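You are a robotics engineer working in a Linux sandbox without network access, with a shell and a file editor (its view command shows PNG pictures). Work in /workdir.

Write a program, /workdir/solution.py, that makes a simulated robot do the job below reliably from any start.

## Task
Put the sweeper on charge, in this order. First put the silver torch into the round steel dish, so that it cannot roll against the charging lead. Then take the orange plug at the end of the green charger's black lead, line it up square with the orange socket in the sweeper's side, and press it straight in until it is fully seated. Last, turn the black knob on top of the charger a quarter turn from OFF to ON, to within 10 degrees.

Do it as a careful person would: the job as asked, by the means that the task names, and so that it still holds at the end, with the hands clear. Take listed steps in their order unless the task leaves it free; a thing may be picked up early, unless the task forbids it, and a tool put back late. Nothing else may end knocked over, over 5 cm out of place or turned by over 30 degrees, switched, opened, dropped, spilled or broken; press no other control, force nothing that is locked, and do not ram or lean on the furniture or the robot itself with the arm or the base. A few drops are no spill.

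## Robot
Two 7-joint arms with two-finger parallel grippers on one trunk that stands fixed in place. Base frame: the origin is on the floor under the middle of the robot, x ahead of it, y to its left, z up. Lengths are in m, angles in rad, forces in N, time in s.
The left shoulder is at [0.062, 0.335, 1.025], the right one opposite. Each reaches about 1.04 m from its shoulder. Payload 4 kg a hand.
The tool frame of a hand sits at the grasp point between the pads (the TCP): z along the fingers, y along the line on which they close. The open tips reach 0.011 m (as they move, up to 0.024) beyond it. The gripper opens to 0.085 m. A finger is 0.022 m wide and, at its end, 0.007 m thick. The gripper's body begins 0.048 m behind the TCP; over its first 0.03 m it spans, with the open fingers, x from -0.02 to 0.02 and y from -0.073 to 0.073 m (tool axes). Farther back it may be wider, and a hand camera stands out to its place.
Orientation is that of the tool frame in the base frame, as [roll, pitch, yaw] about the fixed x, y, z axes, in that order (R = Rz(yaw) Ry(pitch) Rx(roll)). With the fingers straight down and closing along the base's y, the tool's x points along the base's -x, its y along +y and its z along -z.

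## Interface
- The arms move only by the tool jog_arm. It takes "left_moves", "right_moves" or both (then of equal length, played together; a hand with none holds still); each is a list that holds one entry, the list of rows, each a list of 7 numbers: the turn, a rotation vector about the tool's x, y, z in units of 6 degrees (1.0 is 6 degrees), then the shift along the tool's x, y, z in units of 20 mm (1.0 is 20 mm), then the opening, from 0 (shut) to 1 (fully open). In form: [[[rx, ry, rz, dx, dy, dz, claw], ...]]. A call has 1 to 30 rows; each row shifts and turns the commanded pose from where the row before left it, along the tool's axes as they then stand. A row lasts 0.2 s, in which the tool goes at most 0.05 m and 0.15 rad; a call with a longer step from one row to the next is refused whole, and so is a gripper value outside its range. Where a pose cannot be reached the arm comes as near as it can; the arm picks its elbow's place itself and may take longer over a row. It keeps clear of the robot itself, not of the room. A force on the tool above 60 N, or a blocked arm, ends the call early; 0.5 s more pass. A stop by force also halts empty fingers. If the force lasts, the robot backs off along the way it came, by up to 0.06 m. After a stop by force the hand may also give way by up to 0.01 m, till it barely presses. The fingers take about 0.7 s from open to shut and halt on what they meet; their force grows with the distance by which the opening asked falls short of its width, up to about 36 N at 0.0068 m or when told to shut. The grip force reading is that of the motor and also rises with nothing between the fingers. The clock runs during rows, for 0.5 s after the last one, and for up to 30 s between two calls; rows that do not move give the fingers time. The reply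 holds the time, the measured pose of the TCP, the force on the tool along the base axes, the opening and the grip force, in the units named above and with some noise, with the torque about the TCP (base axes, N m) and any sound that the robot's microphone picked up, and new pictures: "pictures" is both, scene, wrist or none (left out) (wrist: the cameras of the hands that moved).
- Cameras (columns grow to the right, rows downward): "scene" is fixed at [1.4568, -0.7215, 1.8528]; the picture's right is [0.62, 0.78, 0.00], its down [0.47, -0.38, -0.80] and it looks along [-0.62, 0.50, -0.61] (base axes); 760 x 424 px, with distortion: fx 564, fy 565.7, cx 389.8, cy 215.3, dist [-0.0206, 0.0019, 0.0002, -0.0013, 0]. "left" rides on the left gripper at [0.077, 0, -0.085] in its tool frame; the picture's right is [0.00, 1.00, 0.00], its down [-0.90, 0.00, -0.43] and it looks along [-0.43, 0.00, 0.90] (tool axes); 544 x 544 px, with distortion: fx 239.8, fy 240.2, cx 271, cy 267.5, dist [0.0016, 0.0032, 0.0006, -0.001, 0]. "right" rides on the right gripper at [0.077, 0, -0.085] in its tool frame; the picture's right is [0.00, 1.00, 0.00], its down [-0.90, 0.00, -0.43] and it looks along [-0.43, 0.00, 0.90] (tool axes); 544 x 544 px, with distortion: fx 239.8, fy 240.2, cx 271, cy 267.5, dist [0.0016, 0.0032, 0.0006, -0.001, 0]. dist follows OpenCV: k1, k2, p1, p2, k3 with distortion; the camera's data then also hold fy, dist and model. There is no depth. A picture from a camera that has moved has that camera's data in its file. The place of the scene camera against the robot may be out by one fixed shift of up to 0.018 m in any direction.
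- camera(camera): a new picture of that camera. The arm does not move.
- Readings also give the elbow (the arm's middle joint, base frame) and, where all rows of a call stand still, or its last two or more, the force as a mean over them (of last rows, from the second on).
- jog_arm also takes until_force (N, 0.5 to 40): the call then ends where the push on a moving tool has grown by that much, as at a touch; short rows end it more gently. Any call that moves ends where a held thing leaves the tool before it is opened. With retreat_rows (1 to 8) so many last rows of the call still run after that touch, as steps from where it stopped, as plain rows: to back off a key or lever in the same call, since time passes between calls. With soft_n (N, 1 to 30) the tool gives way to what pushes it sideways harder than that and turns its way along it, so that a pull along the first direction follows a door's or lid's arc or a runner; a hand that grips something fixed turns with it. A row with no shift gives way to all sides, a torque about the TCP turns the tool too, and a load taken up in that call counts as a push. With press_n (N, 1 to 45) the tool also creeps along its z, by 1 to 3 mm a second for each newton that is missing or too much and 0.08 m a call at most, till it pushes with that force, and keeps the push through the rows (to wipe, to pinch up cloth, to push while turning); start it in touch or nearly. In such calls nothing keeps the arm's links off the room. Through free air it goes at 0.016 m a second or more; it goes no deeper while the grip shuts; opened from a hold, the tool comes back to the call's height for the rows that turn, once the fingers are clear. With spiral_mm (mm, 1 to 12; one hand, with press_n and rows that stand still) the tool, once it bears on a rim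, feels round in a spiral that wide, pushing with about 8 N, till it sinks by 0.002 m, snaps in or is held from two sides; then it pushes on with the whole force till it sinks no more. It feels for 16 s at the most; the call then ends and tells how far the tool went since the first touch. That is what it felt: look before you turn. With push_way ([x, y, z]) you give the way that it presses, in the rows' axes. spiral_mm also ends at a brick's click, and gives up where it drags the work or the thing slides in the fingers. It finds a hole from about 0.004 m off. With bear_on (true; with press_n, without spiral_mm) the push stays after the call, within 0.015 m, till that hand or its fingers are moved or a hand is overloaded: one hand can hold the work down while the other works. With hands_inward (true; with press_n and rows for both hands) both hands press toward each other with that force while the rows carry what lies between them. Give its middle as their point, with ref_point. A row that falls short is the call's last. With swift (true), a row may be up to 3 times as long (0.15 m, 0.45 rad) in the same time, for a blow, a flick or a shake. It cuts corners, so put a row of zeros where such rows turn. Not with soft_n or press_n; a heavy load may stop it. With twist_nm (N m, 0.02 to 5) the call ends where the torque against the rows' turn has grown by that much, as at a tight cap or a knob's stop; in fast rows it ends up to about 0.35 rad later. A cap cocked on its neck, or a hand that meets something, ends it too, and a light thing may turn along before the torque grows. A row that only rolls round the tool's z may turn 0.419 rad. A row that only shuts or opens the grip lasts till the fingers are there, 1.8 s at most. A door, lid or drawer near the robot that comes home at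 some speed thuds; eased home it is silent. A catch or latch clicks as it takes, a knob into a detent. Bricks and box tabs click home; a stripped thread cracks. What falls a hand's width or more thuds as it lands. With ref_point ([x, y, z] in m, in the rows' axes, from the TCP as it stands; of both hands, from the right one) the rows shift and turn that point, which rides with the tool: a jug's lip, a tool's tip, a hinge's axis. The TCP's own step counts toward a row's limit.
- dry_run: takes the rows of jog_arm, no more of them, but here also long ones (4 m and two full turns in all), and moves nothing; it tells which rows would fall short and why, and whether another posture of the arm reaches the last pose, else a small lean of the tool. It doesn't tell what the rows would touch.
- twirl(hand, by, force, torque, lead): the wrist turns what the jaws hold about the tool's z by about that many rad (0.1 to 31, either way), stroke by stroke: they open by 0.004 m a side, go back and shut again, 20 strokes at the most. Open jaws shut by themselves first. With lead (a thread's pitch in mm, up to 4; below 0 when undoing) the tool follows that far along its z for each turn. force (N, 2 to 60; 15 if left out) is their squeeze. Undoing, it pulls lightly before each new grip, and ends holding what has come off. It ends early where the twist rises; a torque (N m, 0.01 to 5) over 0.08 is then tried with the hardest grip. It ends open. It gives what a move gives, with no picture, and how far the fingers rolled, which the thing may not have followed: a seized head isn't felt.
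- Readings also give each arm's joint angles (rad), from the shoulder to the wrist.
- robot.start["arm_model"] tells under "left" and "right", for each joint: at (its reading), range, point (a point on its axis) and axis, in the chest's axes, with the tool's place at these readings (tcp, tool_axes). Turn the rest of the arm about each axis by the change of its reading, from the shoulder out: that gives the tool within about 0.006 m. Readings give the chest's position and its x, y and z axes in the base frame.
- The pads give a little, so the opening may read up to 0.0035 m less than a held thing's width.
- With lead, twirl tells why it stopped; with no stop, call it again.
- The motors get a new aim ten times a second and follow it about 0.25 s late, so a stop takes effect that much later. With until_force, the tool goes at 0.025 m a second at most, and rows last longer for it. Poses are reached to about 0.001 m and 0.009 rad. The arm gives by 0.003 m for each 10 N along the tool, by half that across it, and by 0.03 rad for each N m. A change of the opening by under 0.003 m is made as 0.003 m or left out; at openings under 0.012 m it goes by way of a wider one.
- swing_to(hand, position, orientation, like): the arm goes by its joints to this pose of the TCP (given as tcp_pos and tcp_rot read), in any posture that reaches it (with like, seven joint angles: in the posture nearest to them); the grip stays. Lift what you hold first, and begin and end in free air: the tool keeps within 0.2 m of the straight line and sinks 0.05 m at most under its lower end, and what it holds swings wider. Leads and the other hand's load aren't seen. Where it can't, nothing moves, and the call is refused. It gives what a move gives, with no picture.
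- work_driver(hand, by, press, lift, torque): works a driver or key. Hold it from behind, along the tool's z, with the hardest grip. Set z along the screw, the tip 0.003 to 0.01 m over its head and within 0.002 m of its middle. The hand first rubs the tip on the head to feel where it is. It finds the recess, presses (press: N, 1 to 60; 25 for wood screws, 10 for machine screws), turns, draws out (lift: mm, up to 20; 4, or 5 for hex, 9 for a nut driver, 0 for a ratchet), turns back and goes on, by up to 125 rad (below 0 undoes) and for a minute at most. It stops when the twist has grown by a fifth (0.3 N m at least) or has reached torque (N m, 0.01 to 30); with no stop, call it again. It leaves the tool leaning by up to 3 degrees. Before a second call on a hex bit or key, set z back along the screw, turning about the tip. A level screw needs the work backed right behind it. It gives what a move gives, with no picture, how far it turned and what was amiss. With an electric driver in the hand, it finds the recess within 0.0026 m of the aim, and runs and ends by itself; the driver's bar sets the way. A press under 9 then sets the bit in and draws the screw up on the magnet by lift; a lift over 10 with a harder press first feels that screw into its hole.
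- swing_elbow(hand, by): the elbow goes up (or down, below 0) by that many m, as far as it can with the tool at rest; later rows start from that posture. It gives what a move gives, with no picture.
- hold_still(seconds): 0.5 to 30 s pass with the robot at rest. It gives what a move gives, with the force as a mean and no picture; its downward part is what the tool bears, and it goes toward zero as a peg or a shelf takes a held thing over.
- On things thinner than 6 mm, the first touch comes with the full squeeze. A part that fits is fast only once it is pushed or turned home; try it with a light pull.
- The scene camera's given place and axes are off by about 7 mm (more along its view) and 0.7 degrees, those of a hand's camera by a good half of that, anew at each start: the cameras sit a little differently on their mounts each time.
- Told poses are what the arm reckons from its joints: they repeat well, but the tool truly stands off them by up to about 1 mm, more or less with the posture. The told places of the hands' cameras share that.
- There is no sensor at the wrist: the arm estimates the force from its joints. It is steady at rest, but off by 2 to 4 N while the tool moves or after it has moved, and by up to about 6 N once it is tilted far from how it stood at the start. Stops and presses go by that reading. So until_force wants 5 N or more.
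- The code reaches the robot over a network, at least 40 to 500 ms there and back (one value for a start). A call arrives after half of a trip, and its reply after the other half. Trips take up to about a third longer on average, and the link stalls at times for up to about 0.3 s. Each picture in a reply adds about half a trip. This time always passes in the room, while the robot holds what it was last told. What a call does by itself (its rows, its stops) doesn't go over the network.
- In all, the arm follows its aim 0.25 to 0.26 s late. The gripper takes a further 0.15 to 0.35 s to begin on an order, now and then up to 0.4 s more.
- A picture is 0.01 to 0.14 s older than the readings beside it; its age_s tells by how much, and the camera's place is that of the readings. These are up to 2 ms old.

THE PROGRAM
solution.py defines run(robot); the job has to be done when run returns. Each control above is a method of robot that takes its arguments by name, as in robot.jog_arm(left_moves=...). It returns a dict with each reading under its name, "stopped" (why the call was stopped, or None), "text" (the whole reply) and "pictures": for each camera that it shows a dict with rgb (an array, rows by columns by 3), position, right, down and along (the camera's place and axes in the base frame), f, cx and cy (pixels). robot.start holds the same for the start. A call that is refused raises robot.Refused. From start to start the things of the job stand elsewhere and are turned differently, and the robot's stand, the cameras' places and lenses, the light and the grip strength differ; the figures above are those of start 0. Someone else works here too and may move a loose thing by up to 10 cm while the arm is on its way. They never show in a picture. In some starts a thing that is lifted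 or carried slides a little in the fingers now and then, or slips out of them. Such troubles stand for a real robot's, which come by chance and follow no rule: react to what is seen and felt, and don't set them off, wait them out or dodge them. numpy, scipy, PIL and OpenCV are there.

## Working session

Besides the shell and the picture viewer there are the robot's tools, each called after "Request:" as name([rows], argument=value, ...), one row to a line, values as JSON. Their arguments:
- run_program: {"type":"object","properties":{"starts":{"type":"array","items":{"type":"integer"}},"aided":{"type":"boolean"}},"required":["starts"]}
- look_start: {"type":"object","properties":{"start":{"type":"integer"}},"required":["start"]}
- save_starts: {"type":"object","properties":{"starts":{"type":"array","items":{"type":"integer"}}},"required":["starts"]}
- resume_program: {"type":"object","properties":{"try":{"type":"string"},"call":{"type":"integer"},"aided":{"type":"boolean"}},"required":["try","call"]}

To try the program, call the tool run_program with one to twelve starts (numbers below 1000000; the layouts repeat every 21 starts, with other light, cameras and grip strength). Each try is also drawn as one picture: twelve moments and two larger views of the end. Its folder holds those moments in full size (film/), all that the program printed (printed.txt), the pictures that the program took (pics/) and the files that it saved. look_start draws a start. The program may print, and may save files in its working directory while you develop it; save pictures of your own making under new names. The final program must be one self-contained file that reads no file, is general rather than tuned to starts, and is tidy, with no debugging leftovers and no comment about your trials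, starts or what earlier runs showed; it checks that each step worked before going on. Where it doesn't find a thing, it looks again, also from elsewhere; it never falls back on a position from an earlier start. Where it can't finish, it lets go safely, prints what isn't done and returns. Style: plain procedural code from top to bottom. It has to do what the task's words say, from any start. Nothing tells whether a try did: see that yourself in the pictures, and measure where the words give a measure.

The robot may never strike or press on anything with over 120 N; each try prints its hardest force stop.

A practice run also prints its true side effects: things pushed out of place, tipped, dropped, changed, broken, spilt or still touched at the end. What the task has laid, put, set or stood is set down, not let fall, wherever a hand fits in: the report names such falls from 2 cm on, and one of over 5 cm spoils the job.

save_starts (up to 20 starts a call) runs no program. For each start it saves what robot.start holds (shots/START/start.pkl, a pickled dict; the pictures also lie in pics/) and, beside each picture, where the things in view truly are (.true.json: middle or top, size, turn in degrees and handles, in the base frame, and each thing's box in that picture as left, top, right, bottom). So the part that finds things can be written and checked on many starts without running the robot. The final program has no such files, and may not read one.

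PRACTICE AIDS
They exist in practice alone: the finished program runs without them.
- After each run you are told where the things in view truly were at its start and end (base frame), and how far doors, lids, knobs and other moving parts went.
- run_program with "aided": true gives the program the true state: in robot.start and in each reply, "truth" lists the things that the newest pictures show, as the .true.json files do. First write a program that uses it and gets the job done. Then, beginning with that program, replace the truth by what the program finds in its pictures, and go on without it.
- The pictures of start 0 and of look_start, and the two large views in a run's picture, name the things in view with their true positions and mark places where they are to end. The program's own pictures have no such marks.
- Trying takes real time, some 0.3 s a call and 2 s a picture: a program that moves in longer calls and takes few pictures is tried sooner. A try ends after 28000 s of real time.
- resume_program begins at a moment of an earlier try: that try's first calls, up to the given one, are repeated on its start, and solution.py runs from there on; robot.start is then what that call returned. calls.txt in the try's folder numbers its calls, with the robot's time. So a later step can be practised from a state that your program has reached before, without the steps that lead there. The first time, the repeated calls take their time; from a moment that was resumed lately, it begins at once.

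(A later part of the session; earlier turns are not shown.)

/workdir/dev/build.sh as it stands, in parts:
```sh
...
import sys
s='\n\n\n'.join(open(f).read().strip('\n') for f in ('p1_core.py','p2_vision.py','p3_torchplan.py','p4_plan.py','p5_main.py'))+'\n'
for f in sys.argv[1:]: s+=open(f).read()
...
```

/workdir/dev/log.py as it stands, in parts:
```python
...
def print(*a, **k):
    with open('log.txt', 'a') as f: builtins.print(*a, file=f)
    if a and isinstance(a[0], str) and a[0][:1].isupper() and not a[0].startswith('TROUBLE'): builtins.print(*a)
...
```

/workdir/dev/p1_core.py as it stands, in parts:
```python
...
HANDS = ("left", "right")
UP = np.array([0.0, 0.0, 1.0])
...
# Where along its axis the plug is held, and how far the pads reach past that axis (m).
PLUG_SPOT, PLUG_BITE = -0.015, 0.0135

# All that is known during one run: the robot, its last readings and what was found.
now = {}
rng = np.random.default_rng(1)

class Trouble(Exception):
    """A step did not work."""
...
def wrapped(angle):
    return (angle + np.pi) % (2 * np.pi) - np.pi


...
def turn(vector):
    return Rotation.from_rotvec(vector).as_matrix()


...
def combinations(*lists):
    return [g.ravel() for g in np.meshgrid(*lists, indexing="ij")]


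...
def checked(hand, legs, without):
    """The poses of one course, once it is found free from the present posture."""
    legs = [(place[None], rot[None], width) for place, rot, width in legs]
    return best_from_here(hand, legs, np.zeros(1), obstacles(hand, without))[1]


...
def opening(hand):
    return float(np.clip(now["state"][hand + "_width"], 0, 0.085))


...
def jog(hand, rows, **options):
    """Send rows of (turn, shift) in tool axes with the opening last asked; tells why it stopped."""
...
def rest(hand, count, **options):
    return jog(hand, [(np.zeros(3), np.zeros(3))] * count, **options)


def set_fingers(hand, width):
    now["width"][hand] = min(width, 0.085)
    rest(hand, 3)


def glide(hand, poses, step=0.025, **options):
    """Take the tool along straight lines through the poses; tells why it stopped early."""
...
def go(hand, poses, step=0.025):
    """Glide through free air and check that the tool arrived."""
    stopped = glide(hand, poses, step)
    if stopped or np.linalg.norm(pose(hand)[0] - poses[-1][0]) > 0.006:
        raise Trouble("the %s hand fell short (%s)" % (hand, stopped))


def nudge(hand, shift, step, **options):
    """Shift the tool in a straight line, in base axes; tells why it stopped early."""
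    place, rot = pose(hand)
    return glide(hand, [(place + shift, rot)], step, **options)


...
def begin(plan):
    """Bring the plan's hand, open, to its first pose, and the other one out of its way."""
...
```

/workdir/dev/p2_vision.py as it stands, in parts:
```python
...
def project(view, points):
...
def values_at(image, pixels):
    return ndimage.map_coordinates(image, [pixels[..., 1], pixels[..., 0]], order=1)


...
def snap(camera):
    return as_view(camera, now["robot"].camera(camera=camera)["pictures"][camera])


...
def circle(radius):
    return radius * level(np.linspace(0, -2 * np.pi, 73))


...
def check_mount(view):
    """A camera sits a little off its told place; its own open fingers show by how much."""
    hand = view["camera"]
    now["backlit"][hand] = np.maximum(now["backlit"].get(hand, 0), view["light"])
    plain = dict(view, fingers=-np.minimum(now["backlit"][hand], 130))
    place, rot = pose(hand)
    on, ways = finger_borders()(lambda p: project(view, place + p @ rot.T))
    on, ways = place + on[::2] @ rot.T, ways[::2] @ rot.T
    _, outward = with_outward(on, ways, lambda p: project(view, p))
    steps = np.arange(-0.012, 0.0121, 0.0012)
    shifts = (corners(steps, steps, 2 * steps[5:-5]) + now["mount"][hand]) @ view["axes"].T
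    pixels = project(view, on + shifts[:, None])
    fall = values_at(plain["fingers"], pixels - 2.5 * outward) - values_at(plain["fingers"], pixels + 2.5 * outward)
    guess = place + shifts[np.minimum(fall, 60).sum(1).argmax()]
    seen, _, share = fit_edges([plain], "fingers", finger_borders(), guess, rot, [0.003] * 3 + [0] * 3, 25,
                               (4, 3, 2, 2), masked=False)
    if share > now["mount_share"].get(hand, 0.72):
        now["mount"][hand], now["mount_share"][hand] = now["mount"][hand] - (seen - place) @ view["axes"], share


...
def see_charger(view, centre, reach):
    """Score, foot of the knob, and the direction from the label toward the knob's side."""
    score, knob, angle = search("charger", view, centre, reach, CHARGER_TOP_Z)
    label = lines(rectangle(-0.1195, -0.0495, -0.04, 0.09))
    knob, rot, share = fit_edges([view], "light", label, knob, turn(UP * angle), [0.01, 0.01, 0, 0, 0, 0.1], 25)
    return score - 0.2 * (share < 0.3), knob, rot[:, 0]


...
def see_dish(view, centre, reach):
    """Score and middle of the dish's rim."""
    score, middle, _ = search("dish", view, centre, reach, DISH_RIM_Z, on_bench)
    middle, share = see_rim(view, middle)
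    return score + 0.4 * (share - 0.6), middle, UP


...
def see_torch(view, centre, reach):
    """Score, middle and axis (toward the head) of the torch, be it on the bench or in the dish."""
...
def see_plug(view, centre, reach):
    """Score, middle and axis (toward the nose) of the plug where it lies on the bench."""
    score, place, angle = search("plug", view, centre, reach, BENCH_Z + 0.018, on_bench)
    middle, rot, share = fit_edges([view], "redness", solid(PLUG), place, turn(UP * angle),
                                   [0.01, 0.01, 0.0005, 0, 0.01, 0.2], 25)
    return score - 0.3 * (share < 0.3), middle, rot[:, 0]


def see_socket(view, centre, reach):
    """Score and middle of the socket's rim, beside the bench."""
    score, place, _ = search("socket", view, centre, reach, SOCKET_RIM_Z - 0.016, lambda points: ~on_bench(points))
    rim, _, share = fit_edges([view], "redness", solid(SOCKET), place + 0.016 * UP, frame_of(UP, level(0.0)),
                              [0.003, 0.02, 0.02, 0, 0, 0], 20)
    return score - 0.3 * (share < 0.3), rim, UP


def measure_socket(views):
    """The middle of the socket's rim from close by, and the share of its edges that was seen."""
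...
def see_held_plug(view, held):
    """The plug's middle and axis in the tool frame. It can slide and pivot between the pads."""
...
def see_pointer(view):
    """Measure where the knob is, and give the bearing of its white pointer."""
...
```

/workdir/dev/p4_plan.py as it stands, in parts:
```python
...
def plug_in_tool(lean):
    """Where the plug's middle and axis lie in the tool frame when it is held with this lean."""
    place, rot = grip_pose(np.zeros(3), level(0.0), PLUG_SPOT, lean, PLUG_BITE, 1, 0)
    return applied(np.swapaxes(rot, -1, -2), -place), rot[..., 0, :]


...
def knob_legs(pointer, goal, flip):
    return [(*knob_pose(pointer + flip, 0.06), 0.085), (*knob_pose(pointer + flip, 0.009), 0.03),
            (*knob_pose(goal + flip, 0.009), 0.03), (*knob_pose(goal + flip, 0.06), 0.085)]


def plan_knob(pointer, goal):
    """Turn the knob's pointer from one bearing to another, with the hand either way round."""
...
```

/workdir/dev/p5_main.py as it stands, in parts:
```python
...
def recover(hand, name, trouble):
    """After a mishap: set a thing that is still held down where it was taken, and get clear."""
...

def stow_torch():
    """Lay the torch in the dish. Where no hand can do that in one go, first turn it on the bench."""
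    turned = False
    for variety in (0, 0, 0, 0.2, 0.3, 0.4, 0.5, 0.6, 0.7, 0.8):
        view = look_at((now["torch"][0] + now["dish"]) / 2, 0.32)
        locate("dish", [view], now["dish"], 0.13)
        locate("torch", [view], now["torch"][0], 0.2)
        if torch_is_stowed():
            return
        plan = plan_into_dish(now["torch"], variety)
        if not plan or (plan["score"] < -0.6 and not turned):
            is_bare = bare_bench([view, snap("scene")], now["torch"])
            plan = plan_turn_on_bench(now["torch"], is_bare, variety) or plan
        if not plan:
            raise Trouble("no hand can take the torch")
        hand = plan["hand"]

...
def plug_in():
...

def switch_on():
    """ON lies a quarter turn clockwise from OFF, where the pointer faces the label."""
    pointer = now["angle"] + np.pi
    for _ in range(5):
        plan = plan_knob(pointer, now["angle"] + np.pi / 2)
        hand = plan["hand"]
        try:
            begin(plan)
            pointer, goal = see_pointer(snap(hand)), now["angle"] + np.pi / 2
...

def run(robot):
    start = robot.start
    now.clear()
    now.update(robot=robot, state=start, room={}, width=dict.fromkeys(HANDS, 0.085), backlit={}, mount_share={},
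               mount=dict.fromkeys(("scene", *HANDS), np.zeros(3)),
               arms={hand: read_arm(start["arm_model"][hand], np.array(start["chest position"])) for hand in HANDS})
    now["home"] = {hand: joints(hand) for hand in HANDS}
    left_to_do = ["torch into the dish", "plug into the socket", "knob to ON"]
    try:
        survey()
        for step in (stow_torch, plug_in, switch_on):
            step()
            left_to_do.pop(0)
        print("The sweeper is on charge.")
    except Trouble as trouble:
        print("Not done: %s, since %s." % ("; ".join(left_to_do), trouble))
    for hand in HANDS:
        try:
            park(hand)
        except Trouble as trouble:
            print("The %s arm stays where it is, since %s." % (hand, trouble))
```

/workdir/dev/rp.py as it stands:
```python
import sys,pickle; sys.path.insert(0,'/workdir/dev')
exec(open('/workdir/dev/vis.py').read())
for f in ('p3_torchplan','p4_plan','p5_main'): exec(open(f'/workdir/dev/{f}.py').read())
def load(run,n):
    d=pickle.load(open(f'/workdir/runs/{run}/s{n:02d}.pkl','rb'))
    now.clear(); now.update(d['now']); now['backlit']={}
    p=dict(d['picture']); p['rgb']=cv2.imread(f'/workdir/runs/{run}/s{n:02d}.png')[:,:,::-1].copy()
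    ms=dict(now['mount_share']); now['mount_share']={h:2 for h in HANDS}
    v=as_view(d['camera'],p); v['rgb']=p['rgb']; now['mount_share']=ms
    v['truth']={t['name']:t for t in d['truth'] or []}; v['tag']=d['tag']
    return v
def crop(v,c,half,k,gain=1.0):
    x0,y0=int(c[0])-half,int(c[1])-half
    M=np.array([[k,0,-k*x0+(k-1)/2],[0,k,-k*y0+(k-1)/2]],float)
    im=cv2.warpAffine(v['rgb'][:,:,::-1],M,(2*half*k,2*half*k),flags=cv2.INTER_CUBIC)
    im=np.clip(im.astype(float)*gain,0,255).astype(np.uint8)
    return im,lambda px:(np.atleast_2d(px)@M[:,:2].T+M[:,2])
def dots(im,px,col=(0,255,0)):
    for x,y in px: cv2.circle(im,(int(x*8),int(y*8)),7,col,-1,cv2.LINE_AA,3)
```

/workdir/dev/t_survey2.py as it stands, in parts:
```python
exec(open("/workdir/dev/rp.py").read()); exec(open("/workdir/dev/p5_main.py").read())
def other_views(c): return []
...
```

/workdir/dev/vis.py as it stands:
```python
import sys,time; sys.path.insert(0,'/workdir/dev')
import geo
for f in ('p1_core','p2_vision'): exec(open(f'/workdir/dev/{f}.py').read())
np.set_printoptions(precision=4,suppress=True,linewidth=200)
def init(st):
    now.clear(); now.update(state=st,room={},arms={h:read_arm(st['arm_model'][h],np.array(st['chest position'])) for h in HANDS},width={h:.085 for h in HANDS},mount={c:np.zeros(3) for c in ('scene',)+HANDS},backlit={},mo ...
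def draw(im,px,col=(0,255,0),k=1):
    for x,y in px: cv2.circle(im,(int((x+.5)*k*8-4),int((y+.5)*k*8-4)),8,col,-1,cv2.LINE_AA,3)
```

View /workdir/dev/m1.png

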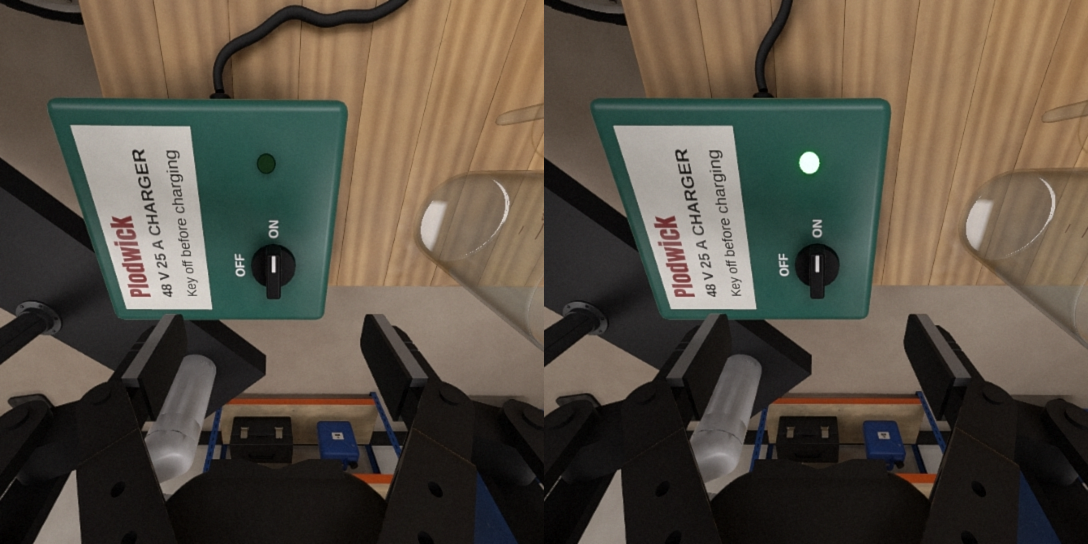

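```bash
cd /workdir/dev && cat > /tmp/t22.py <<'EOF'
exec(open('/workdir/dev/rp.py').read())
import glob,os,re
for d in sorted(glob.glob('/workdir/runs/0[12]*_*')):
    run=os.path.basename(d); out=[]
    for m in re.finditer(r'snap (\d+) \w+ (switch_on)',open(d+'/log.txt').read() if os.path.exists(d+'/log.txt') else ''):
        v=load(run,int(m[1])); p=see_pointer(v)
        a,c=combinations(np.arange(-0.02,0.0201,0.001),np.arange(0.05,0.09,0.001))
        pts=now['knob']+np.column_stack([a,c,0*a+0.002])@turn(UP*now['angle']).T
        g=values_at(v['colours'][1],project(v,pts)); b=g>200
        lamp=values_at(v['colours'][1],project(v,now['knob']+turn(UP*now['angle'])@[0,0.075,0.002]+circle(0.002))).mean()
        out.append('%3.0f: %s %.0f med %.0f |'%(np.degrees(wrapped(now['angle']+np.pi-p)),np.round([a[b].mean(),c[b].mean()],4) if b.any() else None,lamp,np.median(g)))
    if out: print(run,*out)
EOF
python3 /tmp/t22.py
```

```text
016_start15  -0: None 80 med 86 |  91: [-0.0046  0.07  ] 179 med 113 |
016_start16  -1: None 103 med 112 |  89: [-0.0049  0.0693] 162 med 113 |
016_start17   1: None 75 med 80 |  90: [-0.005   0.0695] 125 med 78 |
016_start19  -1: None 96 med 97 |  90: [-0.0047  0.0694] 169 med 121 |
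016_start20  -1: None 72 med 81 |  89: [-0.0048  0.0692] 131 med 88 |
016_start21   0: None 97 med 98 |  91: [-0.005   0.0688] 114 med 89 |
016_start22   0: None 80 med 85 |  90: [-0.0049  0.0693] 126 med 85 |
017_start14   1: None 76 med 88 |  91: [-0.0047  0.0695] 132 med 81 |
017_start18  -0: None 89 med 89 |  91: [-0.0047  0.0692] 175 med 124 |
017_start23  -0: None 115 med 117 |  89: [-0.0046  0.0686] 175 med 144 |
017_start24   0: None 90 med 95 |  92: [-0.0046  0.0695] 143 med 88 |
017_start25  -1: None 90 med 95 |  91: [-0.0046  0.0694] 140 med 88 |
017_start26   0: None 80 med 82 |  92: [-0.0048  0.0692] 132 med 89 |
017_start27   0: None 123 med 130 |  90: [-0.0048  0.0695] 193 med 156 |
017_start28   0: None 80 med 88 |  91: [-0.0046  0.0695] 136 med 88 |
017_start29  -1: None 75 med 84 |  91: [-0.0043  0.0695] 132 med 79 |
017_start30   1: None 106 med 108 |  89: [-0.0049  0.0688] 124 med 93 |
017_start31   0: None 98 med 103 |  90: [-0.0048  0.0693] 151 med 108 |
017_start39   0: None 97 med 98 |  90: [-0.0048  0.0691] 172 med 138 |
020_start1  -0: None 91 med 100 |  89: [-0.0048  0.0691] 138 med 100 |
020_start15  -0: None 76 med 84 |  91: [-0.0047  0.07  ] 171 med 111 |
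020_start17   1: None 76 med 82 |  90: [-0.0047  0.0695] 136 med 84 |
020_start20  -1: None 72 med 85 |  88: [-0.0047  0.0689] 136 med 93 |
020_start9   1: None 90 med 99 |  53: None 77 med 88 |  53: None 76 med 84 |  90: [-0.0049  0.0692] 136 med 93 |
021_start15   0: None 79 med 87 |  90: [-0.0046  0.0701] 175 med 117 |
021_start17   1: None 78 med 82 |  90: [-0.0046  0.0695] 132 med 76 |
021_start9   0: None 84 med 92 |  90: [-0.005   0.0692] 125 med 86 |
022_start15  -0: None 81 med 89 |  91: [-0.0045  0.0702] 177 med 113 |
022_start17  -0: None 78 med 84 |  90: [-0.005   0.0693] 119 med 74 |
022_start9   1: None 86 med 94 |  89: None 78 med 85 |
```

```bash
cd /workdir/dev && python3 - <<'EOF'
def sub(f,a,b):
    s=open(f).read(); assert s.count(a)==1,(f,a,s.count(a)); open(f,'w').write(s.replace(a,b))
s=open('p2_vision.py').read().rstrip('\n')
s+='''


def lamp_is_lit(view):
    """The lamp on the charger's top shines only while it charges."""
    lamp = now["knob"] + turn(UP * now["angle"]) @ [-0.0047, 0.0694, 0.002]
    middle, paint = (values_at(view["colours"][1], project(view, lamp + circle(r))).mean() for r in (0.002, 0.015))
    return middle > paint + 25
'''
open('p2_vision.py','w').write(s)
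s=open('p5_main.py').read()
a=s.index('def switch_on'); b=s.index('def run(robot)')
s=s[:a]+'''def twist_knob(hand, pointer, goal, flip):
    """Pinch the knob's ridge, turn it from one bearing to the other, and rise again."""
    over, grip, _, _ = checked(hand, knob_legs(pointer, goal, flip), ("knob",))
    set_fingers(hand, 0.03)
    go(hand, [over])
    if glide(hand, [grip], 0.004, until_force=9):
        raise Trouble("the fingers met the knob")
    set_fingers(hand, 0)
    rest(hand, 3)
    if not 0.006 < opening(hand) < 0.014:
        raise Trouble("the fingers missed the knob's ridge")
    jog(hand, [(UP * wrapped(pointer - goal) / 24, np.zeros(3))] * 24, twist_nm=1.0)
    set_fingers(hand, 0.03)
    nudge(hand, 0.05 * UP, 0.015)
    set_fingers(hand, 0.085)


def switch_on():
    """ON lies a quarter turn clockwise from OFF, where the pointer faces the label. Tells whether the lamp lit."""
    def on():
        return now["angle"] + np.pi / 2

    pointer = on() + np.pi / 2
    for _ in range(5):
        plan = plan_knob(pointer, on())
        hand = plan["hand"]
        try:
            view = snap(begin(plan))
            pointer = see_pointer(view)
            if abs(wrapped(pointer - on())) > KNOB_SLACK:
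                twist_knob(hand, pointer, on(), plan["flip"])
                view = snap(hand)
                pointer = see_pointer(view)
            if abs(wrapped(pointer - on())) <= KNOB_SLACK:
                return lamp_is_lit(view)
        except Trouble as trouble:
            recover(hand, "knob", trouble)
    raise Trouble("the knob does not point to ON")


# ---------------------------------------------------------------- the job

'''+s[b:]
open('p5_main.py','w').write(s)
sub('p5_main.py','''        for step in (stow_torch, plug_in, switch_on):
            step()
            left_to_do.pop(0)
        print("The sweeper is on charge.")
''','''        stow_torch()
        left_to_do.pop(0)
        plug_in()
        left_to_do.pop(0)
        if switch_on():
            print("The sweeper is on charge.")
        else:
            print("Not done: the knob is at ON, but the charger's lamp stays dark.")
''')
sub('p1_core.py','''PLUG_SPOT, PLUG_BITE = -0.015, 0.0135
''','''PLUG_SPOT, PLUG_BITE = -0.015, 0.0135

# How far from ON the knob's pointer may be left.
KNOB_SLACK = np.radians(6)
''')
EOF
cat > /tmp/t23.py <<'EOF'
exec(open('/workdir/dev/rp.py').read())
import glob,os,re,sys,traceback,warnings
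warnings.simplefilter('error')
r=np.random.default_rng(int(sys.argv[1])); fs=sorted(glob.glob('/workdir/runs/0[12][06789]_*/s*.pkl')); t0=time.time(); n=0; errs={}
while time.time()-t0<500:
    f=fs[r.integers(len(fs))]; run=f.split('/')[-2]; k=int(f[-6:-4])
    if 'mount_share' not in pickle.load(open(f,'rb'))['now']: continue
    def off(p,s): return p+r.normal(0,s,3)*[1,1,0]
    tests={'charger':lambda v:see_charger(v,off(now['knob'],.2),r.choice([.04,.2])),'dish':lambda v:see_dish(v,off(now['dish'],.1),.13),
      'torch':lambda v:see_torch(v,off(now['torch'][0],.1),r.choice([.05,.13,.2])),'plug':lambda v:see_plug(v,off(now['plug'][0],.15),r.choice([.05,.25])),
      'socket':lambda v:see_socket(v,off(now['socket'],.1),.22),'meas':lambda v:measure_socket([v]),'held':lambda v:v['camera'] in HANDS and see_held_plug(v,plug_in_tool(.73)),
      'seat':see_plug_in_socket,'pointer':see_pointer,'lamp':lamp_is_lit,'stay':dish_has_stayed}
    for name,t in tests.items():
        v=load(run,k); n+=1
        try: t(v)
        except Trouble: pass
        except Exception as e:
            key=(name,repr(e)[:80])
            if key not in errs: print(run,k,v['tag'],name); traceback.print_exc(limit=-3)
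            errs[key]=errs.get(key,0)+1
print(n,errs)
EOF
(python3 /tmp/t23.py 1 > /tmp/o1.txt 2>&1 &) ; python3 /tmp/t23.py 2 > /tmp/o2.txt 2>&1; sleep 15; cat /tmp/o1.txt /tmp/o2.txt | cut -c1-250
```

```text
Exception ignored in: <_io.FileIO name='/workdir/runs/017_start26/s05.pkl' mode='rb' closefd=True>
Traceback (most recent call last):
  File "/tmp/t23.py", line 7, in <module>
    if 'mount_share' not in pickle.load(open(f,'rb'))['now']: continue
ResourceWarning: unclosed file <_io.BufferedReader name='/workdir/runs/017_start26/s05.pkl'>
Exception ignored in: <_io.FileIO name='/workdir/runs/017_start26/s05.pkl' mode='rb' closefd=True>
Traceback (most recent call last):
  File "<string>", line 5, in load
ResourceWarning: unclosed file <_io.BufferedReader name='/workdir/runs/017_start26/s05.pkl'>
Exception ignored in: <_io.FileIO name='/workdir/runs/017_start26/s05.pkl' mode='rb' closefd=True>
Traceback (most recent call last):
  File "<string>", line 5, in load
ResourceWarning: unclosed file <_io.BufferedReader name='/workdir/runs/017_start26/s05.pkl'>
Exception ignored in: <_io.FileIO name='/workdir/runs/017_start26/s05.pkl' mode='rb' closefd=True>
Traceback (most recent call last):
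  File "<string>", line 5, in load
ResourceWarning: unclosed file <_io.BufferedReader name='/workdir/runs/017_start26/s05.pkl'>
Exception ignored in: <_io.FileIO name='/workdir/runs/017_start26/s05.pkl' mode='rb' closefd=True>
Traceback (most recent call last):
  File "<string>", line 5, in load
ResourceWarning: unclosed file <_io.BufferedReader name='/workdir/runs/017_start26/s05.pkl'>
Exception ignored in: <_io.FileIO name='/workdir/runs/017_start26/s05.pkl' mode='rb' closefd=True>
Traceback (most recent call last):
  File "<string>", line 5, in load
ResourceWarning: unclosed file <_io.BufferedReader name='/workdir/runs/017_start26/s05.pkl'>
Exception ignored in: <_io.FileIO name='/workdir/runs/017_start26/s05.pkl' mode='rb' closefd=True>
Traceback (most recent call last):
  File "<string>", line 5, in load
ResourceWarning: unclosed file <_io.BufferedReader name='/workdir/runs/017_start26/s05.pkl'>
Exception ignored in: <_io.FileIO name='/workdir/runs/017_start26/s05.pkl' mode='rb' closefd=True>
Traceback (most recent call last):
  File "<string>", line 5, in load
ResourceWarning: unclosed file <_io.BufferedReader name='/workdir/runs/017_start26/s05.pkl'>
Exception ignored in: <_io.FileIO name='/workdir/runs/017_start26/s05.pkl' mode='rb' closefd=True>
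Traceback (most recent call last):
  File "<string>", line 5, in load
ResourceWarning: unclosed file <_io.BufferedReader name='/workdir/runs/017_start26/s05.pkl'>
Exception ignored in: <_io.FileIO name='/workdir/runs/017_start26/s05.pkl' mode='rb' closefd=True>
Traceback (most recent call last):
  File "<string>", line 5, in load
ResourceWarning: unclosed file <_io.BufferedReader name='/workdir/runs/017_start26/s05.pkl'>
Exception ignored in: <_io.FileIO name='/workdir/runs/017_start26/s05.pkl' mode='rb' closefd=True>
Traceback (most recent call last):
  File "<string>", line 5, in load
ResourceWarning: unclosed file <_io.BufferedReader name='/workdir/runs/017_start26/s05.pkl'>
Exception ignored in: <_io.FileIO name='/workdir/runs/017_start26/s05.pkl' mode='rb' closefd=True>
Traceback (most recent call last):
  File "<string>", line 5, in load
ResourceWarning: unclosed file <_io.BufferedReader name='/workdir/runs/017_start26/s05.pkl'>
Exception ignored in: <_io.FileIO name='/workdir/runs/017_start18/s10.pkl' mode='rb' closefd=True>
Traceback (most recent call last):
  File "/tmp/t23.py", line 7, in <module>
    if 'mount_share' not in pickle.load(open(f,'rb'))['now']: continue
ResourceWarning: unclosed file <_io.BufferedReader name='/workdir/runs/017_start18/s10.pkl'>
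Exception ignored in: <_io.FileIO name='/workdir/runs/017_start18/s10.pkl' mode='rb' closefd=True>
Traceback (most recent call last):
  File "<string>", line 5, in load
ResourceWarning: unclosed file <_io.BufferedReader name='/workdir/runs/017_start18/s10.pkl'>
Exception ignored in: <_io.FileIO name='/workdir/runs/017_start18/s10.pkl' mode='rb' closefd=True>
Traceback (most recent call last):
  File "<string>", line 5, in load
ResourceWarning: unclosed file <_io.BufferedReader name='/workdir/runs/017_start18/s10.pkl'>
Exception ignored in: <_io.FileIO name='/workdir/runs/017_start18/s10.pkl' mode='rb' closefd=True>
Traceback (most recent call last):
  File "<string>", line 5, in load
ResourceWarning: unclosed file <_io.BufferedReader name='/workdir/runs/017_start18/s10.pkl'>
Traceback (most recent call last):
  File "/tmp/t23.py", line 10, in <lambda>
    'torch':lambda v:see_torch(v,off(now['torch'][0],.1),r.choice([.05,.13,.2])),'plug':lambda v:see_plug(v,off(now['plug'][0],.15),r.choice([.05,.25])),
                     ~~~~~~~~~^^^^^^^^^^^^^^^^^^^^^^^^^^^^^^^^^^^^^^^^^^^^^^^^^^
  File "<string>", line 423, in see_torch
  File "<string>", line 302, in fit_torch
ZeroDivisionError: float division by zero
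Exception ignored in: <_io.FileIO name='/workdir/runs/017_start18/s10.pkl' mode='rb' closefd=True>
Traceback (most recent call last):
  File "<string>", line 5, in load
ResourceWarning: unclosed file <_io.BufferedReader name='/workdir/runs/017_start18/s10.pkl'>
Exception ignored in: <_io.FileIO name='/workdir/runs/017_start18/s10.pkl' mode='rb' closefd=True>
Traceback (most recent call last):
  File "<string>", line 5, in load
ResourceWarning: unclosed file <_io.BufferedReader name='/workdir/runs/017_start18/s10.pkl'>
Exception ignored in: <_io.FileIO name='/workdir/runs/017_start18/s10.pkl' mode='rb' closefd=True>
Traceback (most recent call last):
  File "<string>", line 5, in load
ResourceWarning: unclosed file <_io.BufferedReader name='/workdir/runs/017_start18/s10.pkl'>
Exception ignored in: <_io.FileIO name='/workdir/runs/017_start18/s10.pkl' mode='rb' closefd=True>
Traceback (most recent call last):
  File "<string>", line 5, in load
ResourceWarning: unclosed file <_io.BufferedReader name='/workdir/runs/017_start18/s10.pkl'>
Exception ignored in: <_io.FileIO name='/workdir/runs/017_start18/s10.pkl' mode='rb' closefd=True>
Traceback (most recent call last):
  File "<string>", line 5, in load
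ResourceWarning: unclosed file <_io.BufferedReader name='/workdir/runs/017_start18/s10.pkl'>
Exception ignored in: <_io.FileIO name='/workdir/runs/017_start18/s10.pkl' mode='rb' closefd=True>
Traceback (most recent call last):
  File "<string>", line 5, in load
ResourceWarning: unclosed file <_io.BufferedReader name='/workdir/runs/017_start18/s10.pkl'>
Exception ignored in: <_io.FileIO name='/workdir/runs/017_start18/s10.pkl' mode='rb' closefd=True>
Traceback (most recent call last):
  File "<string>", line 5, in load
ResourceWarning: unclosed file <_io.BufferedReader name='/workdir/runs/017_start18/s10.pkl'>
Exception ignored in: <_io.FileIO name='/workdir/runs/017_start18/s10.pkl' mode='rb' closefd=True>
Traceback (most recent call last):
  File "<string>", line 5, in load
ResourceWarning: unclosed file <_io.BufferedReader name='/workdir/runs/017_start18/s10.pkl'>
Exception ignored in: <_io.FileIO name='/workdir/runs/019_start1/s03.pkl' mode='rb' closefd=True>
Traceback (most recent call last):
  File "/tmp/t23.py", line 7, in <module>
    if 'mount_share' not in pickle.load(open(f,'rb'))['now']: continue
ResourceWarning: unclosed file <_io.BufferedReader name='/workdir/runs/019_start1/s03.pkl'>
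Exception ignored in: <_io.FileIO name='/workdir/runs/019_start1/s03.pkl' mode='rb' closefd=True>
Traceback (most recent call last):
  File "<string>", line 5, in load
ResourceWarning: unclosed file <_io.BufferedReader name='/workdir/runs/019_start1/s03.pkl'>
Exception ignored in: <_io.FileIO name='/workdir/runs/019_start1/s03.pkl' mode='rb' closefd=True>
Traceback (most recent call last):
  File "<string>", line 5, in load
ResourceWarning: unclosed file <_io.BufferedReader name='/workdir/runs/019_start1/s03.pkl'>
Exception ignored in: <_io.FileIO name='/workdir/runs/019_start1/s03.pkl' mode='rb' closefd=True>
Traceback (most recent call last):
  File "<string>", line 5, in load
ResourceWarning: unclosed file <_io.BufferedReader name='/workdir/runs/019_start1/s03.pkl'>
Exception ignored in: <_io.FileIO name='/workdir/runs/019_start1/s03.pkl' mode='rb' closefd=True>
Traceback (most recent call last):
  File "<string>", line 5, in load
ResourceWarning: unclosed file <_io.BufferedReader name='/workdir/runs/019_start1/s03.pkl'>
Exception ignored in: <_io.FileIO name='/workdir/runs/019_start1/s03.pkl' mode='rb' closefd=True>
Traceback (most recent call last):
  File "<string>", line 5, in load
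ResourceWarning: unclosed file <_io.BufferedReader name='/workdir/runs/019_start1/s03.pkl'>
Exception ignored in: <_io.FileIO name='/workdir/runs/019_start1/s03.pkl' mode='rb' closefd=True>
Traceback (most recent call last):
  File "<string>", line 5, in load
ResourceWarning: unclosed file <_io.BufferedReader name='/workdir/runs/019_start1/s03.pkl'>
Exception ignored in: <_io.FileIO name='/workdir/runs/019_start1/s03.pkl' mode='rb' closefd=True>
Traceback (most recent call last):
  File "<string>", line 5, in load
ResourceWarning: unclosed file <_io.BufferedReader name='/workdir/runs/019_start1/s03.pkl'>
Exception ignored in: <_io.FileIO name='/workdir/runs/019_start1/s03.pkl' mode='rb' closefd=True>
Traceback (most recent call last):
  File "<string>", line 5, in load
ResourceWarning: unclosed file <_io.BufferedReader name='/workdir/runs/019_start1/s03.pkl'>
Exception ignored in: <_io.FileIO name='/workdir/runs/019_start1/s03.pkl' mode='rb' closefd=True>
Traceback (most recent call last):
  File "<string>", line 5, in load
ResourceWarning: unclosed file <_io.BufferedReader name='/workdir/runs/019_start1/s03.pkl'>
Exception ignored in: <_io.FileIO name='/workdir/runs/019_start1/s03.pkl' mode='rb' closefd=True>
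Traceback (most recent call last):
  File "<string>", line 5, in load
ResourceWarning: unclosed file <_io.BufferedReader name='/workdir/runs/019_start1/s03.pkl'>
Exception ignored in: <_io.FileIO name='/workdir/runs/019_start1/s03.pkl' mode='rb' closefd=True>
Traceback (most recent call last):
  File "<string>", line 5, in load
ResourceWarning: unclosed file <_io.BufferedReader name='/workdir/runs/019_start1/s03.pkl'>
Exception ignored in: <_io.FileIO name='/workdir/runs/020_start1/s15.pkl' mode='rb' closefd=True>
Traceback (most recent call last):
  File "/tmp/t23.py", line 7, in <module>
    if 'mount_share' not in pickle.load(open(f,'rb'))['now']: continue
ResourceWarning: unclosed file <_io.BufferedReader name='/workdir/runs/020_start1/s15.pkl'>
Exception ignored in: <_io.FileIO name='/workdir/runs/020_start1/s15.pkl' mode='rb' closefd=True>
Traceback (most recent call last):
  File "<string>", line 5, in load
ResourceWarning: unclosed file <_io.BufferedReader name='/workdir/runs/020_start1/s15.pkl'>
Exception ignored in: <_io.FileIO name='/workdir/runs/020_start1/s15.pkl' mode='rb' closefd=True>
Traceback (most recent call last):
  File "<string>", line 5, in load
ResourceWarning: unclosed file <_io.BufferedReader name='/workdir/runs/020_start1/s15.pkl'>
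Exception ignored in: <_io.FileIO name='/workdir/runs/020_start1/s15.pkl' mode='rb' closefd=True>
Traceback (most recent call last):
  File "<string>", line 5, in load
ResourceWarning: unclosed file <_io.BufferedReader name='/workdir/runs/020_start1/s15.pkl'>
Exception ignored in: <_io.FileIO name='/workdir/runs/020_start1/s15.pkl' mode='rb' closefd=True>
Traceback (most recent call last):
  File "<string>", line 5, in load
ResourceWarning: unclosed file <_io.BufferedReader name='/workdir/runs/020_start1/s15.pkl'>
Exception ignored in: <_io.FileIO name='/workdir/runs/020_start1/s15.pkl' mode='rb' closefd=True>
Traceback (most recent call last):
  File "<string>", line 5, in load
ResourceWarning: unclosed file <_io.BufferedReader name='/workdir/runs/020_start1/s15.pkl'>
Exception ignored in: <_io.FileIO name='/workdir/runs/020_start1/s15.pkl' mode='rb' closefd=True>
Traceback (most recent call last):
  File "<string>", line 5, in load
ResourceWarning: unclosed file <_io.BufferedReader name='/workdir/runs/020_start1/s15.pkl'>
Exception ignored in: <_io.FileIO name='/workdir/runs/020_start1/s15.pkl' mode='rb' closefd=True>
Traceback (most recent call last):
  File "<string>", line 5, in load
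ResourceWarning: unclosed file <_io.BufferedReader name='/workdir/runs/020_start1/s15.pkl'>
Exception ignored in: <_io.FileIO name='/workdir/runs/020_start1/s15.pkl' mode='rb' closefd=True>
Traceback (most recent call last):
  File "<string>", line 5, in load
ResourceWarning: unclosed file <_io.BufferedReader name='/workdir/runs/020_start1/s15.pkl'>
Exception ignored in: <_io.FileIO name='/workdir/runs/020_start1/s15.pkl' mode='rb' closefd=True>
Traceback (most recent call last):
  File "<string>", line 5, in load
ResourceWarning: unclosed file <_io.BufferedReader name='/workdir/runs/020_start1/s15.pkl'>
Exception ignored in: <_io.FileIO name='/workdir/runs/020_start1/s15.pkl' mode='rb' closefd=True>
Traceback (most recent call last):
  File "<string>", line 5, in load
ResourceWarning: unclosed file <_io.BufferedReader name='/workdir/runs/020_start1/s15.pkl'>
Exception ignored in: <_io.FileIO name='/workdir/runs/020_start1/s15.pkl' mode='rb' closefd=True>
Traceback (most recent call last):
  File "<string>", line 5, in load
ResourceWarning: unclosed file <_io.BufferedReader name='/workdir/runs/020_start1/s15.pkl'>
Exception ignored in: <_io.FileIO name='/workdir/runs/020_start9/s07.pkl' mode='rb' closefd=True>
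Traceback (most recent call last):
  File "/tmp/t23.py", line 7, in <module>
    if 'mount_share' not in pickle.load(open(f,'rb'))['now']: continue
ResourceWarning: unclosed file <_io.BufferedReader name='/workdir/runs/020_start9/s07.pkl'>
Exception ignored in: <_io.FileIO name='/workdir/runs/020_start9/s07.pkl' mode='rb' closefd=True>
Traceback (most recent call last):
  File "<string>", line 5, in load
ResourceWarning: unclosed file <_io.BufferedReader name='/workdir/runs/020_start9/s07.pkl'>
Exception ignored in: <_io.FileIO name='/workdir/runs/020_start9/s07.pkl' mode='rb' closefd=True>
Traceback (most recent call last):
  File "<string>", line 5, in load
ResourceWarning: unclosed file <_io.BufferedReader name='/workdir/runs/020_start9/s07.pkl'>
Exception ignored in: <_io.FileIO name='/workdir/runs/020_start9/s07.pkl' mode='rb' closefd=True>
Traceback (most recent call last):
  File "<string>", line 5, in load
ResourceWarning: unclosed file <_io.BufferedReader name='/workdir/runs/020_start9/s07.pkl'>
Exception ignored in: <_io.FileIO name='/workdir/runs/020_start9/s07.pkl' mode='rb' closefd=True>
Traceback (most recent call last):
  File "<string>", line 5, in load
ResourceWarning: unclosed file <_io.BufferedReader name='/workdir/runs/020_start9/s07.pkl'>
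Exception ignored in: <_io.FileIO name='/workdir/runs/020_start9/s07.pkl' mode='rb' closefd=True>
Traceback (most recent call last):
  File "<string>", line 5, in load
ResourceWarning: unclosed file <_io.BufferedReader name='/workdir/runs/020_start9/s07.pkl'>
Exception ignored in: <_io.FileIO name='/workdir/runs/020_start9/s07.pkl' mode='rb' closefd=True>
< truncated lines 230-27327 >
Traceback (most recent call last):
  File "<string>", line 5, in load
ResourceWarning: unclosed file <_io.BufferedReader name='/workdir/runs/017_start31/s03.pkl'>
Exception ignored in: <_io.FileIO name='/workdir/runs/017_start31/s03.pkl' mode='rb' closefd=True>
Traceback (most recent call last):
  File "<string>", line 5, in load
ResourceWarning: unclosed file <_io.BufferedReader name='/workdir/runs/017_start31/s03.pkl'>
Exception ignored in: <_io.FileIO name='/workdir/runs/017_start31/s03.pkl' mode='rb' closefd=True>
Traceback (most recent call last):
  File "<string>", line 5, in load
ResourceWarning: unclosed file <_io.BufferedReader name='/workdir/runs/017_start31/s03.pkl'>
Exception ignored in: <_io.FileIO name='/workdir/runs/017_start31/s03.pkl' mode='rb' closefd=True>
Traceback (most recent call last):
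  File "<string>", line 5, in load
ResourceWarning: unclosed file <_io.BufferedReader name='/workdir/runs/017_start31/s03.pkl'>
Exception ignored in: <_io.FileIO name='/workdir/runs/017_start31/s03.pkl' mode='rb' closefd=True>
Traceback (most recent call last):
  File "<string>", line 5, in load
ResourceWarning: unclosed file <_io.BufferedReader name='/workdir/runs/017_start31/s03.pkl'>
Exception ignored in: <_io.FileIO name='/workdir/runs/017_start31/s03.pkl' mode='rb' closefd=True>
Traceback (most recent call last):
  File "<string>", line 5, in load
ResourceWarning: unclosed file <_io.BufferedReader name='/workdir/runs/017_start31/s03.pkl'>
Exception ignored in: <_io.FileIO name='/workdir/runs/017_start31/s03.pkl' mode='rb' closefd=True>
Traceback (most recent call last):
  File "<string>", line 5, in load
ResourceWarning: unclosed file <_io.BufferedReader name='/workdir/runs/017_start31/s03.pkl'>
Exception ignored in: <_io.FileIO name='/workdir/runs/017_start31/s03.pkl' mode='rb' closefd=True>
Traceback (most recent call last):
  File "<string>", line 5, in load
ResourceWarning: unclosed file <_io.BufferedReader name='/workdir/runs/017_start31/s03.pkl'>
Exception ignored in: <_io.FileIO name='/workdir/runs/016_start17/s03.pkl' mode='rb' closefd=True>
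Traceback (most recent call last):
  File "/tmp/t23.py", line 7, in <module>
    if 'mount_share' not in pickle.load(open(f,'rb'))['now']: continue
ResourceWarning: unclosed file <_io.BufferedReader name='/workdir/runs/016_start17/s03.pkl'>
Exception ignored in: <_io.FileIO name='/workdir/runs/016_start17/s03.pkl' mode='rb' closefd=True>
Traceback (most recent call last):
  File "<string>", line 5, in load
ResourceWarning: unclosed file <_io.BufferedReader name='/workdir/runs/016_start17/s03.pkl'>
Exception ignored in: <_io.FileIO name='/workdir/runs/016_start17/s03.pkl' mode='rb' closefd=True>
Traceback (most recent call last):
  File "<string>", line 5, in load
ResourceWarning: unclosed file <_io.BufferedReader name='/workdir/runs/016_start17/s03.pkl'>
Exception ignored in: <_io.FileIO name='/workdir/runs/016_start17/s03.pkl' mode='rb' closefd=True>
Traceback (most recent call last):
  File "<string>", line 5, in load
ResourceWarning: unclosed file <_io.BufferedReader name='/workdir/runs/016_start17/s03.pkl'>
Exception ignored in: <_io.FileIO name='/workdir/runs/016_start17/s03.pkl' mode='rb' closefd=True>
Traceback (most recent call last):
  File "<string>", line 5, in load
ResourceWarning: unclosed file <_io.BufferedReader name='/workdir/runs/016_start17/s03.pkl'>
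Exception ignored in: <_io.FileIO name='/workdir/runs/016_start17/s03.pkl' mode='rb' closefd=True>
Traceback (most recent call last):
  File "<string>", line 5, in load
ResourceWarning: unclosed file <_io.BufferedReader name='/workdir/runs/016_start17/s03.pkl'>
Exception ignored in: <_io.FileIO name='/workdir/runs/016_start17/s03.pkl' mode='rb' closefd=True>
Traceback (most recent call last):
  File "<string>", line 5, in load
ResourceWarning: unclosed file <_io.BufferedReader name='/workdir/runs/016_start17/s03.pkl'>
Exception ignored in: <_io.FileIO name='/workdir/runs/016_start17/s03.pkl' mode='rb' closefd=True>
Traceback (most recent call last):
  File "<string>", line 5, in load
ResourceWarning: unclosed file <_io.BufferedReader name='/workdir/runs/016_start17/s03.pkl'>
Exception ignored in: <_io.FileIO name='/workdir/runs/016_start17/s03.pkl' mode='rb' closefd=True>
Traceback (most recent call last):
  File "<string>", line 5, in load
ResourceWarning: unclosed file <_io.BufferedReader name='/workdir/runs/016_start17/s03.pkl'>
Exception ignored in: <_io.FileIO name='/workdir/runs/016_start17/s03.pkl' mode='rb' closefd=True>
Traceback (most recent call last):
  File "<string>", line 5, in load
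ResourceWarning: unclosed file <_io.BufferedReader name='/workdir/runs/016_start17/s03.pkl'>
Exception ignored in: <_io.FileIO name='/workdir/runs/016_start17/s03.pkl' mode='rb' closefd=True>
Traceback (most recent call last):
  File "<string>", line 5, in load
ResourceWarning: unclosed file <_io.BufferedReader name='/workdir/runs/016_start17/s03.pkl'>
Exception ignored in: <_io.FileIO name='/workdir/runs/016_start17/s03.pkl' mode='rb' closefd=True>
Traceback (most recent call last):
  File "<string>", line 5, in load
ResourceWarning: unclosed file <_io.BufferedReader name='/workdir/runs/016_start17/s03.pkl'>
Exception ignored in: <_io.FileIO name='/workdir/runs/016_start14/s55.pkl' mode='rb' closefd=True>
Traceback (most recent call last):
  File "/tmp/t23.py", line 7, in <module>
    if 'mount_share' not in pickle.load(open(f,'rb'))['now']: continue
ResourceWarning: unclosed file <_io.BufferedReader name='/workdir/runs/016_start14/s55.pkl'>
Exception ignored in: <_io.FileIO name='/workdir/runs/016_start14/s55.pkl' mode='rb' closefd=True>
Traceback (most recent call last):
  File "<string>", line 5, in load
ResourceWarning: unclosed file <_io.BufferedReader name='/workdir/runs/016_start14/s55.pkl'>
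Exception ignored in: <_io.FileIO name='/workdir/runs/016_start14/s55.pkl' mode='rb' closefd=True>
Traceback (most recent call last):
  File "<string>", line 5, in load
ResourceWarning: unclosed file <_io.BufferedReader name='/workdir/runs/016_start14/s55.pkl'>
Exception ignored in: <_io.FileIO name='/workdir/runs/016_start14/s55.pkl' mode='rb' closefd=True>
Traceback (most recent call last):
  File "<string>", line 5, in load
ResourceWarning: unclosed file <_io.BufferedReader name='/workdir/runs/016_start14/s55.pkl'>
Exception ignored in: <_io.FileIO name='/workdir/runs/016_start14/s55.pkl' mode='rb' closefd=True>
Traceback (most recent call last):
  File "<string>", line 5, in load
ResourceWarning: unclosed file <_io.BufferedReader name='/workdir/runs/016_start14/s55.pkl'>
Exception ignored in: <_io.FileIO name='/workdir/runs/016_start14/s55.pkl' mode='rb' closefd=True>
Traceback (most recent call last):
  File "<string>", line 5, in load
ResourceWarning: unclosed file <_io.BufferedReader name='/workdir/runs/016_start14/s55.pkl'>
Exception ignored in: <_io.FileIO name='/workdir/runs/016_start14/s55.pkl' mode='rb' closefd=True>
Traceback (most recent call last):
  File "<string>", line 5, in load
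ResourceWarning: unclosed file <_io.BufferedReader name='/workdir/runs/016_start14/s55.pkl'>
Exception ignored in: <_io.FileIO name='/workdir/runs/016_start14/s55.pkl' mode='rb' closefd=True>
Traceback (most recent call last):
  File "<string>", line 5, in load
ResourceWarning: unclosed file <_io.BufferedReader name='/workdir/runs/016_start14/s55.pkl'>
Exception ignored in: <_io.FileIO name='/workdir/runs/016_start14/s55.pkl' mode='rb' closefd=True>
Traceback (most recent call last):
  File "<string>", line 5, in load
ResourceWarning: unclosed file <_io.BufferedReader name='/workdir/runs/016_start14/s55.pkl'>
Exception ignored in: <_io.FileIO name='/workdir/runs/016_start14/s55.pkl' mode='rb' closefd=True>
Traceback (most recent call last):
  File "<string>", line 5, in load
ResourceWarning: unclosed file <_io.BufferedReader name='/workdir/runs/016_start14/s55.pkl'>
Exception ignored in: <_io.FileIO name='/workdir/runs/016_start14/s55.pkl' mode='rb' closefd=True>
Traceback (most recent call last):
  File "<string>", line 5, in load
ResourceWarning: unclosed file <_io.BufferedReader name='/workdir/runs/016_start14/s55.pkl'>
Exception ignored in: <_io.FileIO name='/workdir/runs/016_start14/s55.pkl' mode='rb' closefd=True>
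Traceback (most recent call last):
  File "<string>", line 5, in load
ResourceWarning: unclosed file <_io.BufferedReader name='/workdir/runs/016_start14/s55.pkl'>
Exception ignored in: <_io.FileIO name='/workdir/runs/017_start30/s11.pkl' mode='rb' closefd=True>
Traceback (most recent call last):
  File "/tmp/t23.py", line 7, in <module>
    if 'mount_share' not in pickle.load(open(f,'rb'))['now']: continue
ResourceWarning: unclosed file <_io.BufferedReader name='/workdir/runs/017_start30/s11.pkl'>
Exception ignored in: <_io.FileIO name='/workdir/runs/017_start30/s11.pkl' mode='rb' closefd=True>
Traceback (most recent call last):
  File "<string>", line 5, in load
ResourceWarning: unclosed file <_io.BufferedReader name='/workdir/runs/017_start30/s11.pkl'>
Exception ignored in: <_io.FileIO name='/workdir/runs/017_start30/s11.pkl' mode='rb' closefd=True>
Traceback (most recent call last):
  File "<string>", line 5, in load
ResourceWarning: unclosed file <_io.BufferedReader name='/workdir/runs/017_start30/s11.pkl'>
Exception ignored in: <_io.FileIO name='/workdir/runs/017_start30/s11.pkl' mode='rb' closefd=True>
Traceback (most recent call last):
  File "<string>", line 5, in load
ResourceWarning: unclosed file <_io.BufferedReader name='/workdir/runs/017_start30/s11.pkl'>
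Exception ignored in: <_io.FileIO name='/workdir/runs/017_start30/s11.pkl' mode='rb' closefd=True>
Traceback (most recent call last):
  File "<string>", line 5, in load
ResourceWarning: unclosed file <_io.BufferedReader name='/workdir/runs/017_start30/s11.pkl'>
Exception ignored in: <_io.FileIO name='/workdir/runs/017_start30/s11.pkl' mode='rb' closefd=True>
Traceback (most recent call last):
  File "<string>", line 5, in load
ResourceWarning: unclosed file <_io.BufferedReader name='/workdir/runs/017_start30/s11.pkl'>
Exception ignored in: <_io.FileIO name='/workdir/runs/017_start30/s11.pkl' mode='rb' closefd=True>
Traceback (most recent call last):
  File "<string>", line 5, in load
ResourceWarning: unclosed file <_io.BufferedReader name='/workdir/runs/017_start30/s11.pkl'>
Exception ignored in: <_io.FileIO name='/workdir/runs/017_start30/s11.pkl' mode='rb' closefd=True>
Traceback (most recent call last):
  File "<string>", line 5, in load
ResourceWarning: unclosed file <_io.BufferedReader name='/workdir/runs/017_start30/s11.pkl'>
Exception ignored in: <_io.FileIO name='/workdir/runs/017_start30/s11.pkl' mode='rb' closefd=True>
Traceback (most recent call last):
  File "<string>", line 5, in load
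ResourceWarning: unclosed file <_io.BufferedReader name='/workdir/runs/017_start30/s11.pkl'>
Exception ignored in: <_io.FileIO name='/workdir/runs/017_start30/s11.pkl' mode='rb' closefd=True>
Traceback (most recent call last):
  File "<string>", line 5, in load
ResourceWarning: unclosed file <_io.BufferedReader name='/workdir/runs/017_start30/s11.pkl'>
Exception ignored in: <_io.FileIO name='/workdir/runs/017_start30/s11.pkl' mode='rb' closefd=True>
Traceback (most recent call last):
  File "<string>", line 5, in load
ResourceWarning: unclosed file <_io.BufferedReader name='/workdir/runs/017_start30/s11.pkl'>
Exception ignored in: <_io.FileIO name='/workdir/runs/017_start30/s11.pkl' mode='rb' closefd=True>
Traceback (most recent call last):
  File "<string>", line 5, in load
ResourceWarning: unclosed file <_io.BufferedReader name='/workdir/runs/017_start30/s11.pkl'>
Exception ignored in: <_io.FileIO name='/workdir/runs/017_start30/s18.pkl' mode='rb' closefd=True>
Traceback (most recent call last):
  File "/tmp/t23.py", line 7, in <module>
    if 'mount_share' not in pickle.load(open(f,'rb'))['now']: continue
ResourceWarning: unclosed file <_io.BufferedReader name='/workdir/runs/017_start30/s18.pkl'>
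Exception ignored in: <_io.FileIO name='/workdir/runs/017_start30/s18.pkl' mode='rb' closefd=True>
Traceback (most recent call last):
  File "<string>", line 5, in load
ResourceWarning: unclosed file <_io.BufferedReader name='/workdir/runs/017_start30/s18.pkl'>
Exception ignored in: <_io.FileIO name='/workdir/runs/017_start30/s18.pkl' mode='rb' closefd=True>
Traceback (most recent call last):
  File "<string>", line 5, in load
ResourceWarning: unclosed file <_io.BufferedReader name='/workdir/runs/017_start30/s18.pkl'>
Exception ignored in: <_io.FileIO name='/workdir/runs/017_start30/s18.pkl' mode='rb' closefd=True>
Traceback (most recent call last):
  File "<string>", line 5, in load
ResourceWarning: unclosed file <_io.BufferedReader name='/workdir/runs/017_start30/s18.pkl'>
Exception ignored in: <_io.FileIO name='/workdir/runs/017_start30/s18.pkl' mode='rb' closefd=True>
Traceback (most recent call last):
  File "<string>", line 5, in load
ResourceWarning: unclosed file <_io.BufferedReader name='/workdir/runs/017_start30/s18.pkl'>
Exception ignored in: <_io.FileIO name='/workdir/runs/017_start30/s18.pkl' mode='rb' closefd=True>
Traceback (most recent call last):
  File "<string>", line 5, in load
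ResourceWarning: unclosed file <_io.BufferedReader name='/workdir/runs/017_start30/s18.pkl'>
Exception ignored in: <_io.FileIO name='/workdir/runs/017_start30/s18.pkl' mode='rb' closefd=True>
Traceback (most recent call last):
  File "<string>", line 5, in load
ResourceWarning: unclosed file <_io.BufferedReader name='/workdir/runs/017_start30/s18.pkl'>
Exception ignored in: <_io.FileIO name='/workdir/runs/017_start30/s18.pkl' mode='rb' closefd=True>
Traceback (most recent call last):
  File "<string>", line 5, in load
ResourceWarning: unclosed file <_io.BufferedReader name='/workdir/runs/017_start30/s18.pkl'>
Exception ignored in: <_io.FileIO name='/workdir/runs/017_start30/s18.pkl' mode='rb' closefd=True>
Traceback (most recent call last):
  File "<string>", line 5, in load
ResourceWarning: unclosed file <_io.BufferedReader name='/workdir/runs/017_start30/s18.pkl'>
Exception ignored in: <_io.FileIO name='/workdir/runs/017_start30/s18.pkl' mode='rb' closefd=True>
Traceback (most recent call last):
  File "<string>", line 5, in load
ResourceWarning: unclosed file <_io.BufferedReader name='/workdir/runs/017_start30/s18.pkl'>
Exception ignored in: <_io.FileIO name='/workdir/runs/017_start30/s18.pkl' mode='rb' closefd=True>
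Traceback (most recent call last):
  File "<string>", line 5, in load
ResourceWarning: unclosed file <_io.BufferedReader name='/workdir/runs/017_start30/s18.pkl'>
Exception ignored in: <_io.FileIO name='/workdir/runs/017_start30/s18.pkl' mode='rb' closefd=True>
Traceback (most recent call last):
  File "<string>", line 5, in load
ResourceWarning: unclosed file <_io.BufferedReader name='/workdir/runs/017_start30/s18.pkl'>
017_start31 14 seat_plug torch
3025 {('torch', "ZeroDivisionError('float division by zero')"): 21}
```

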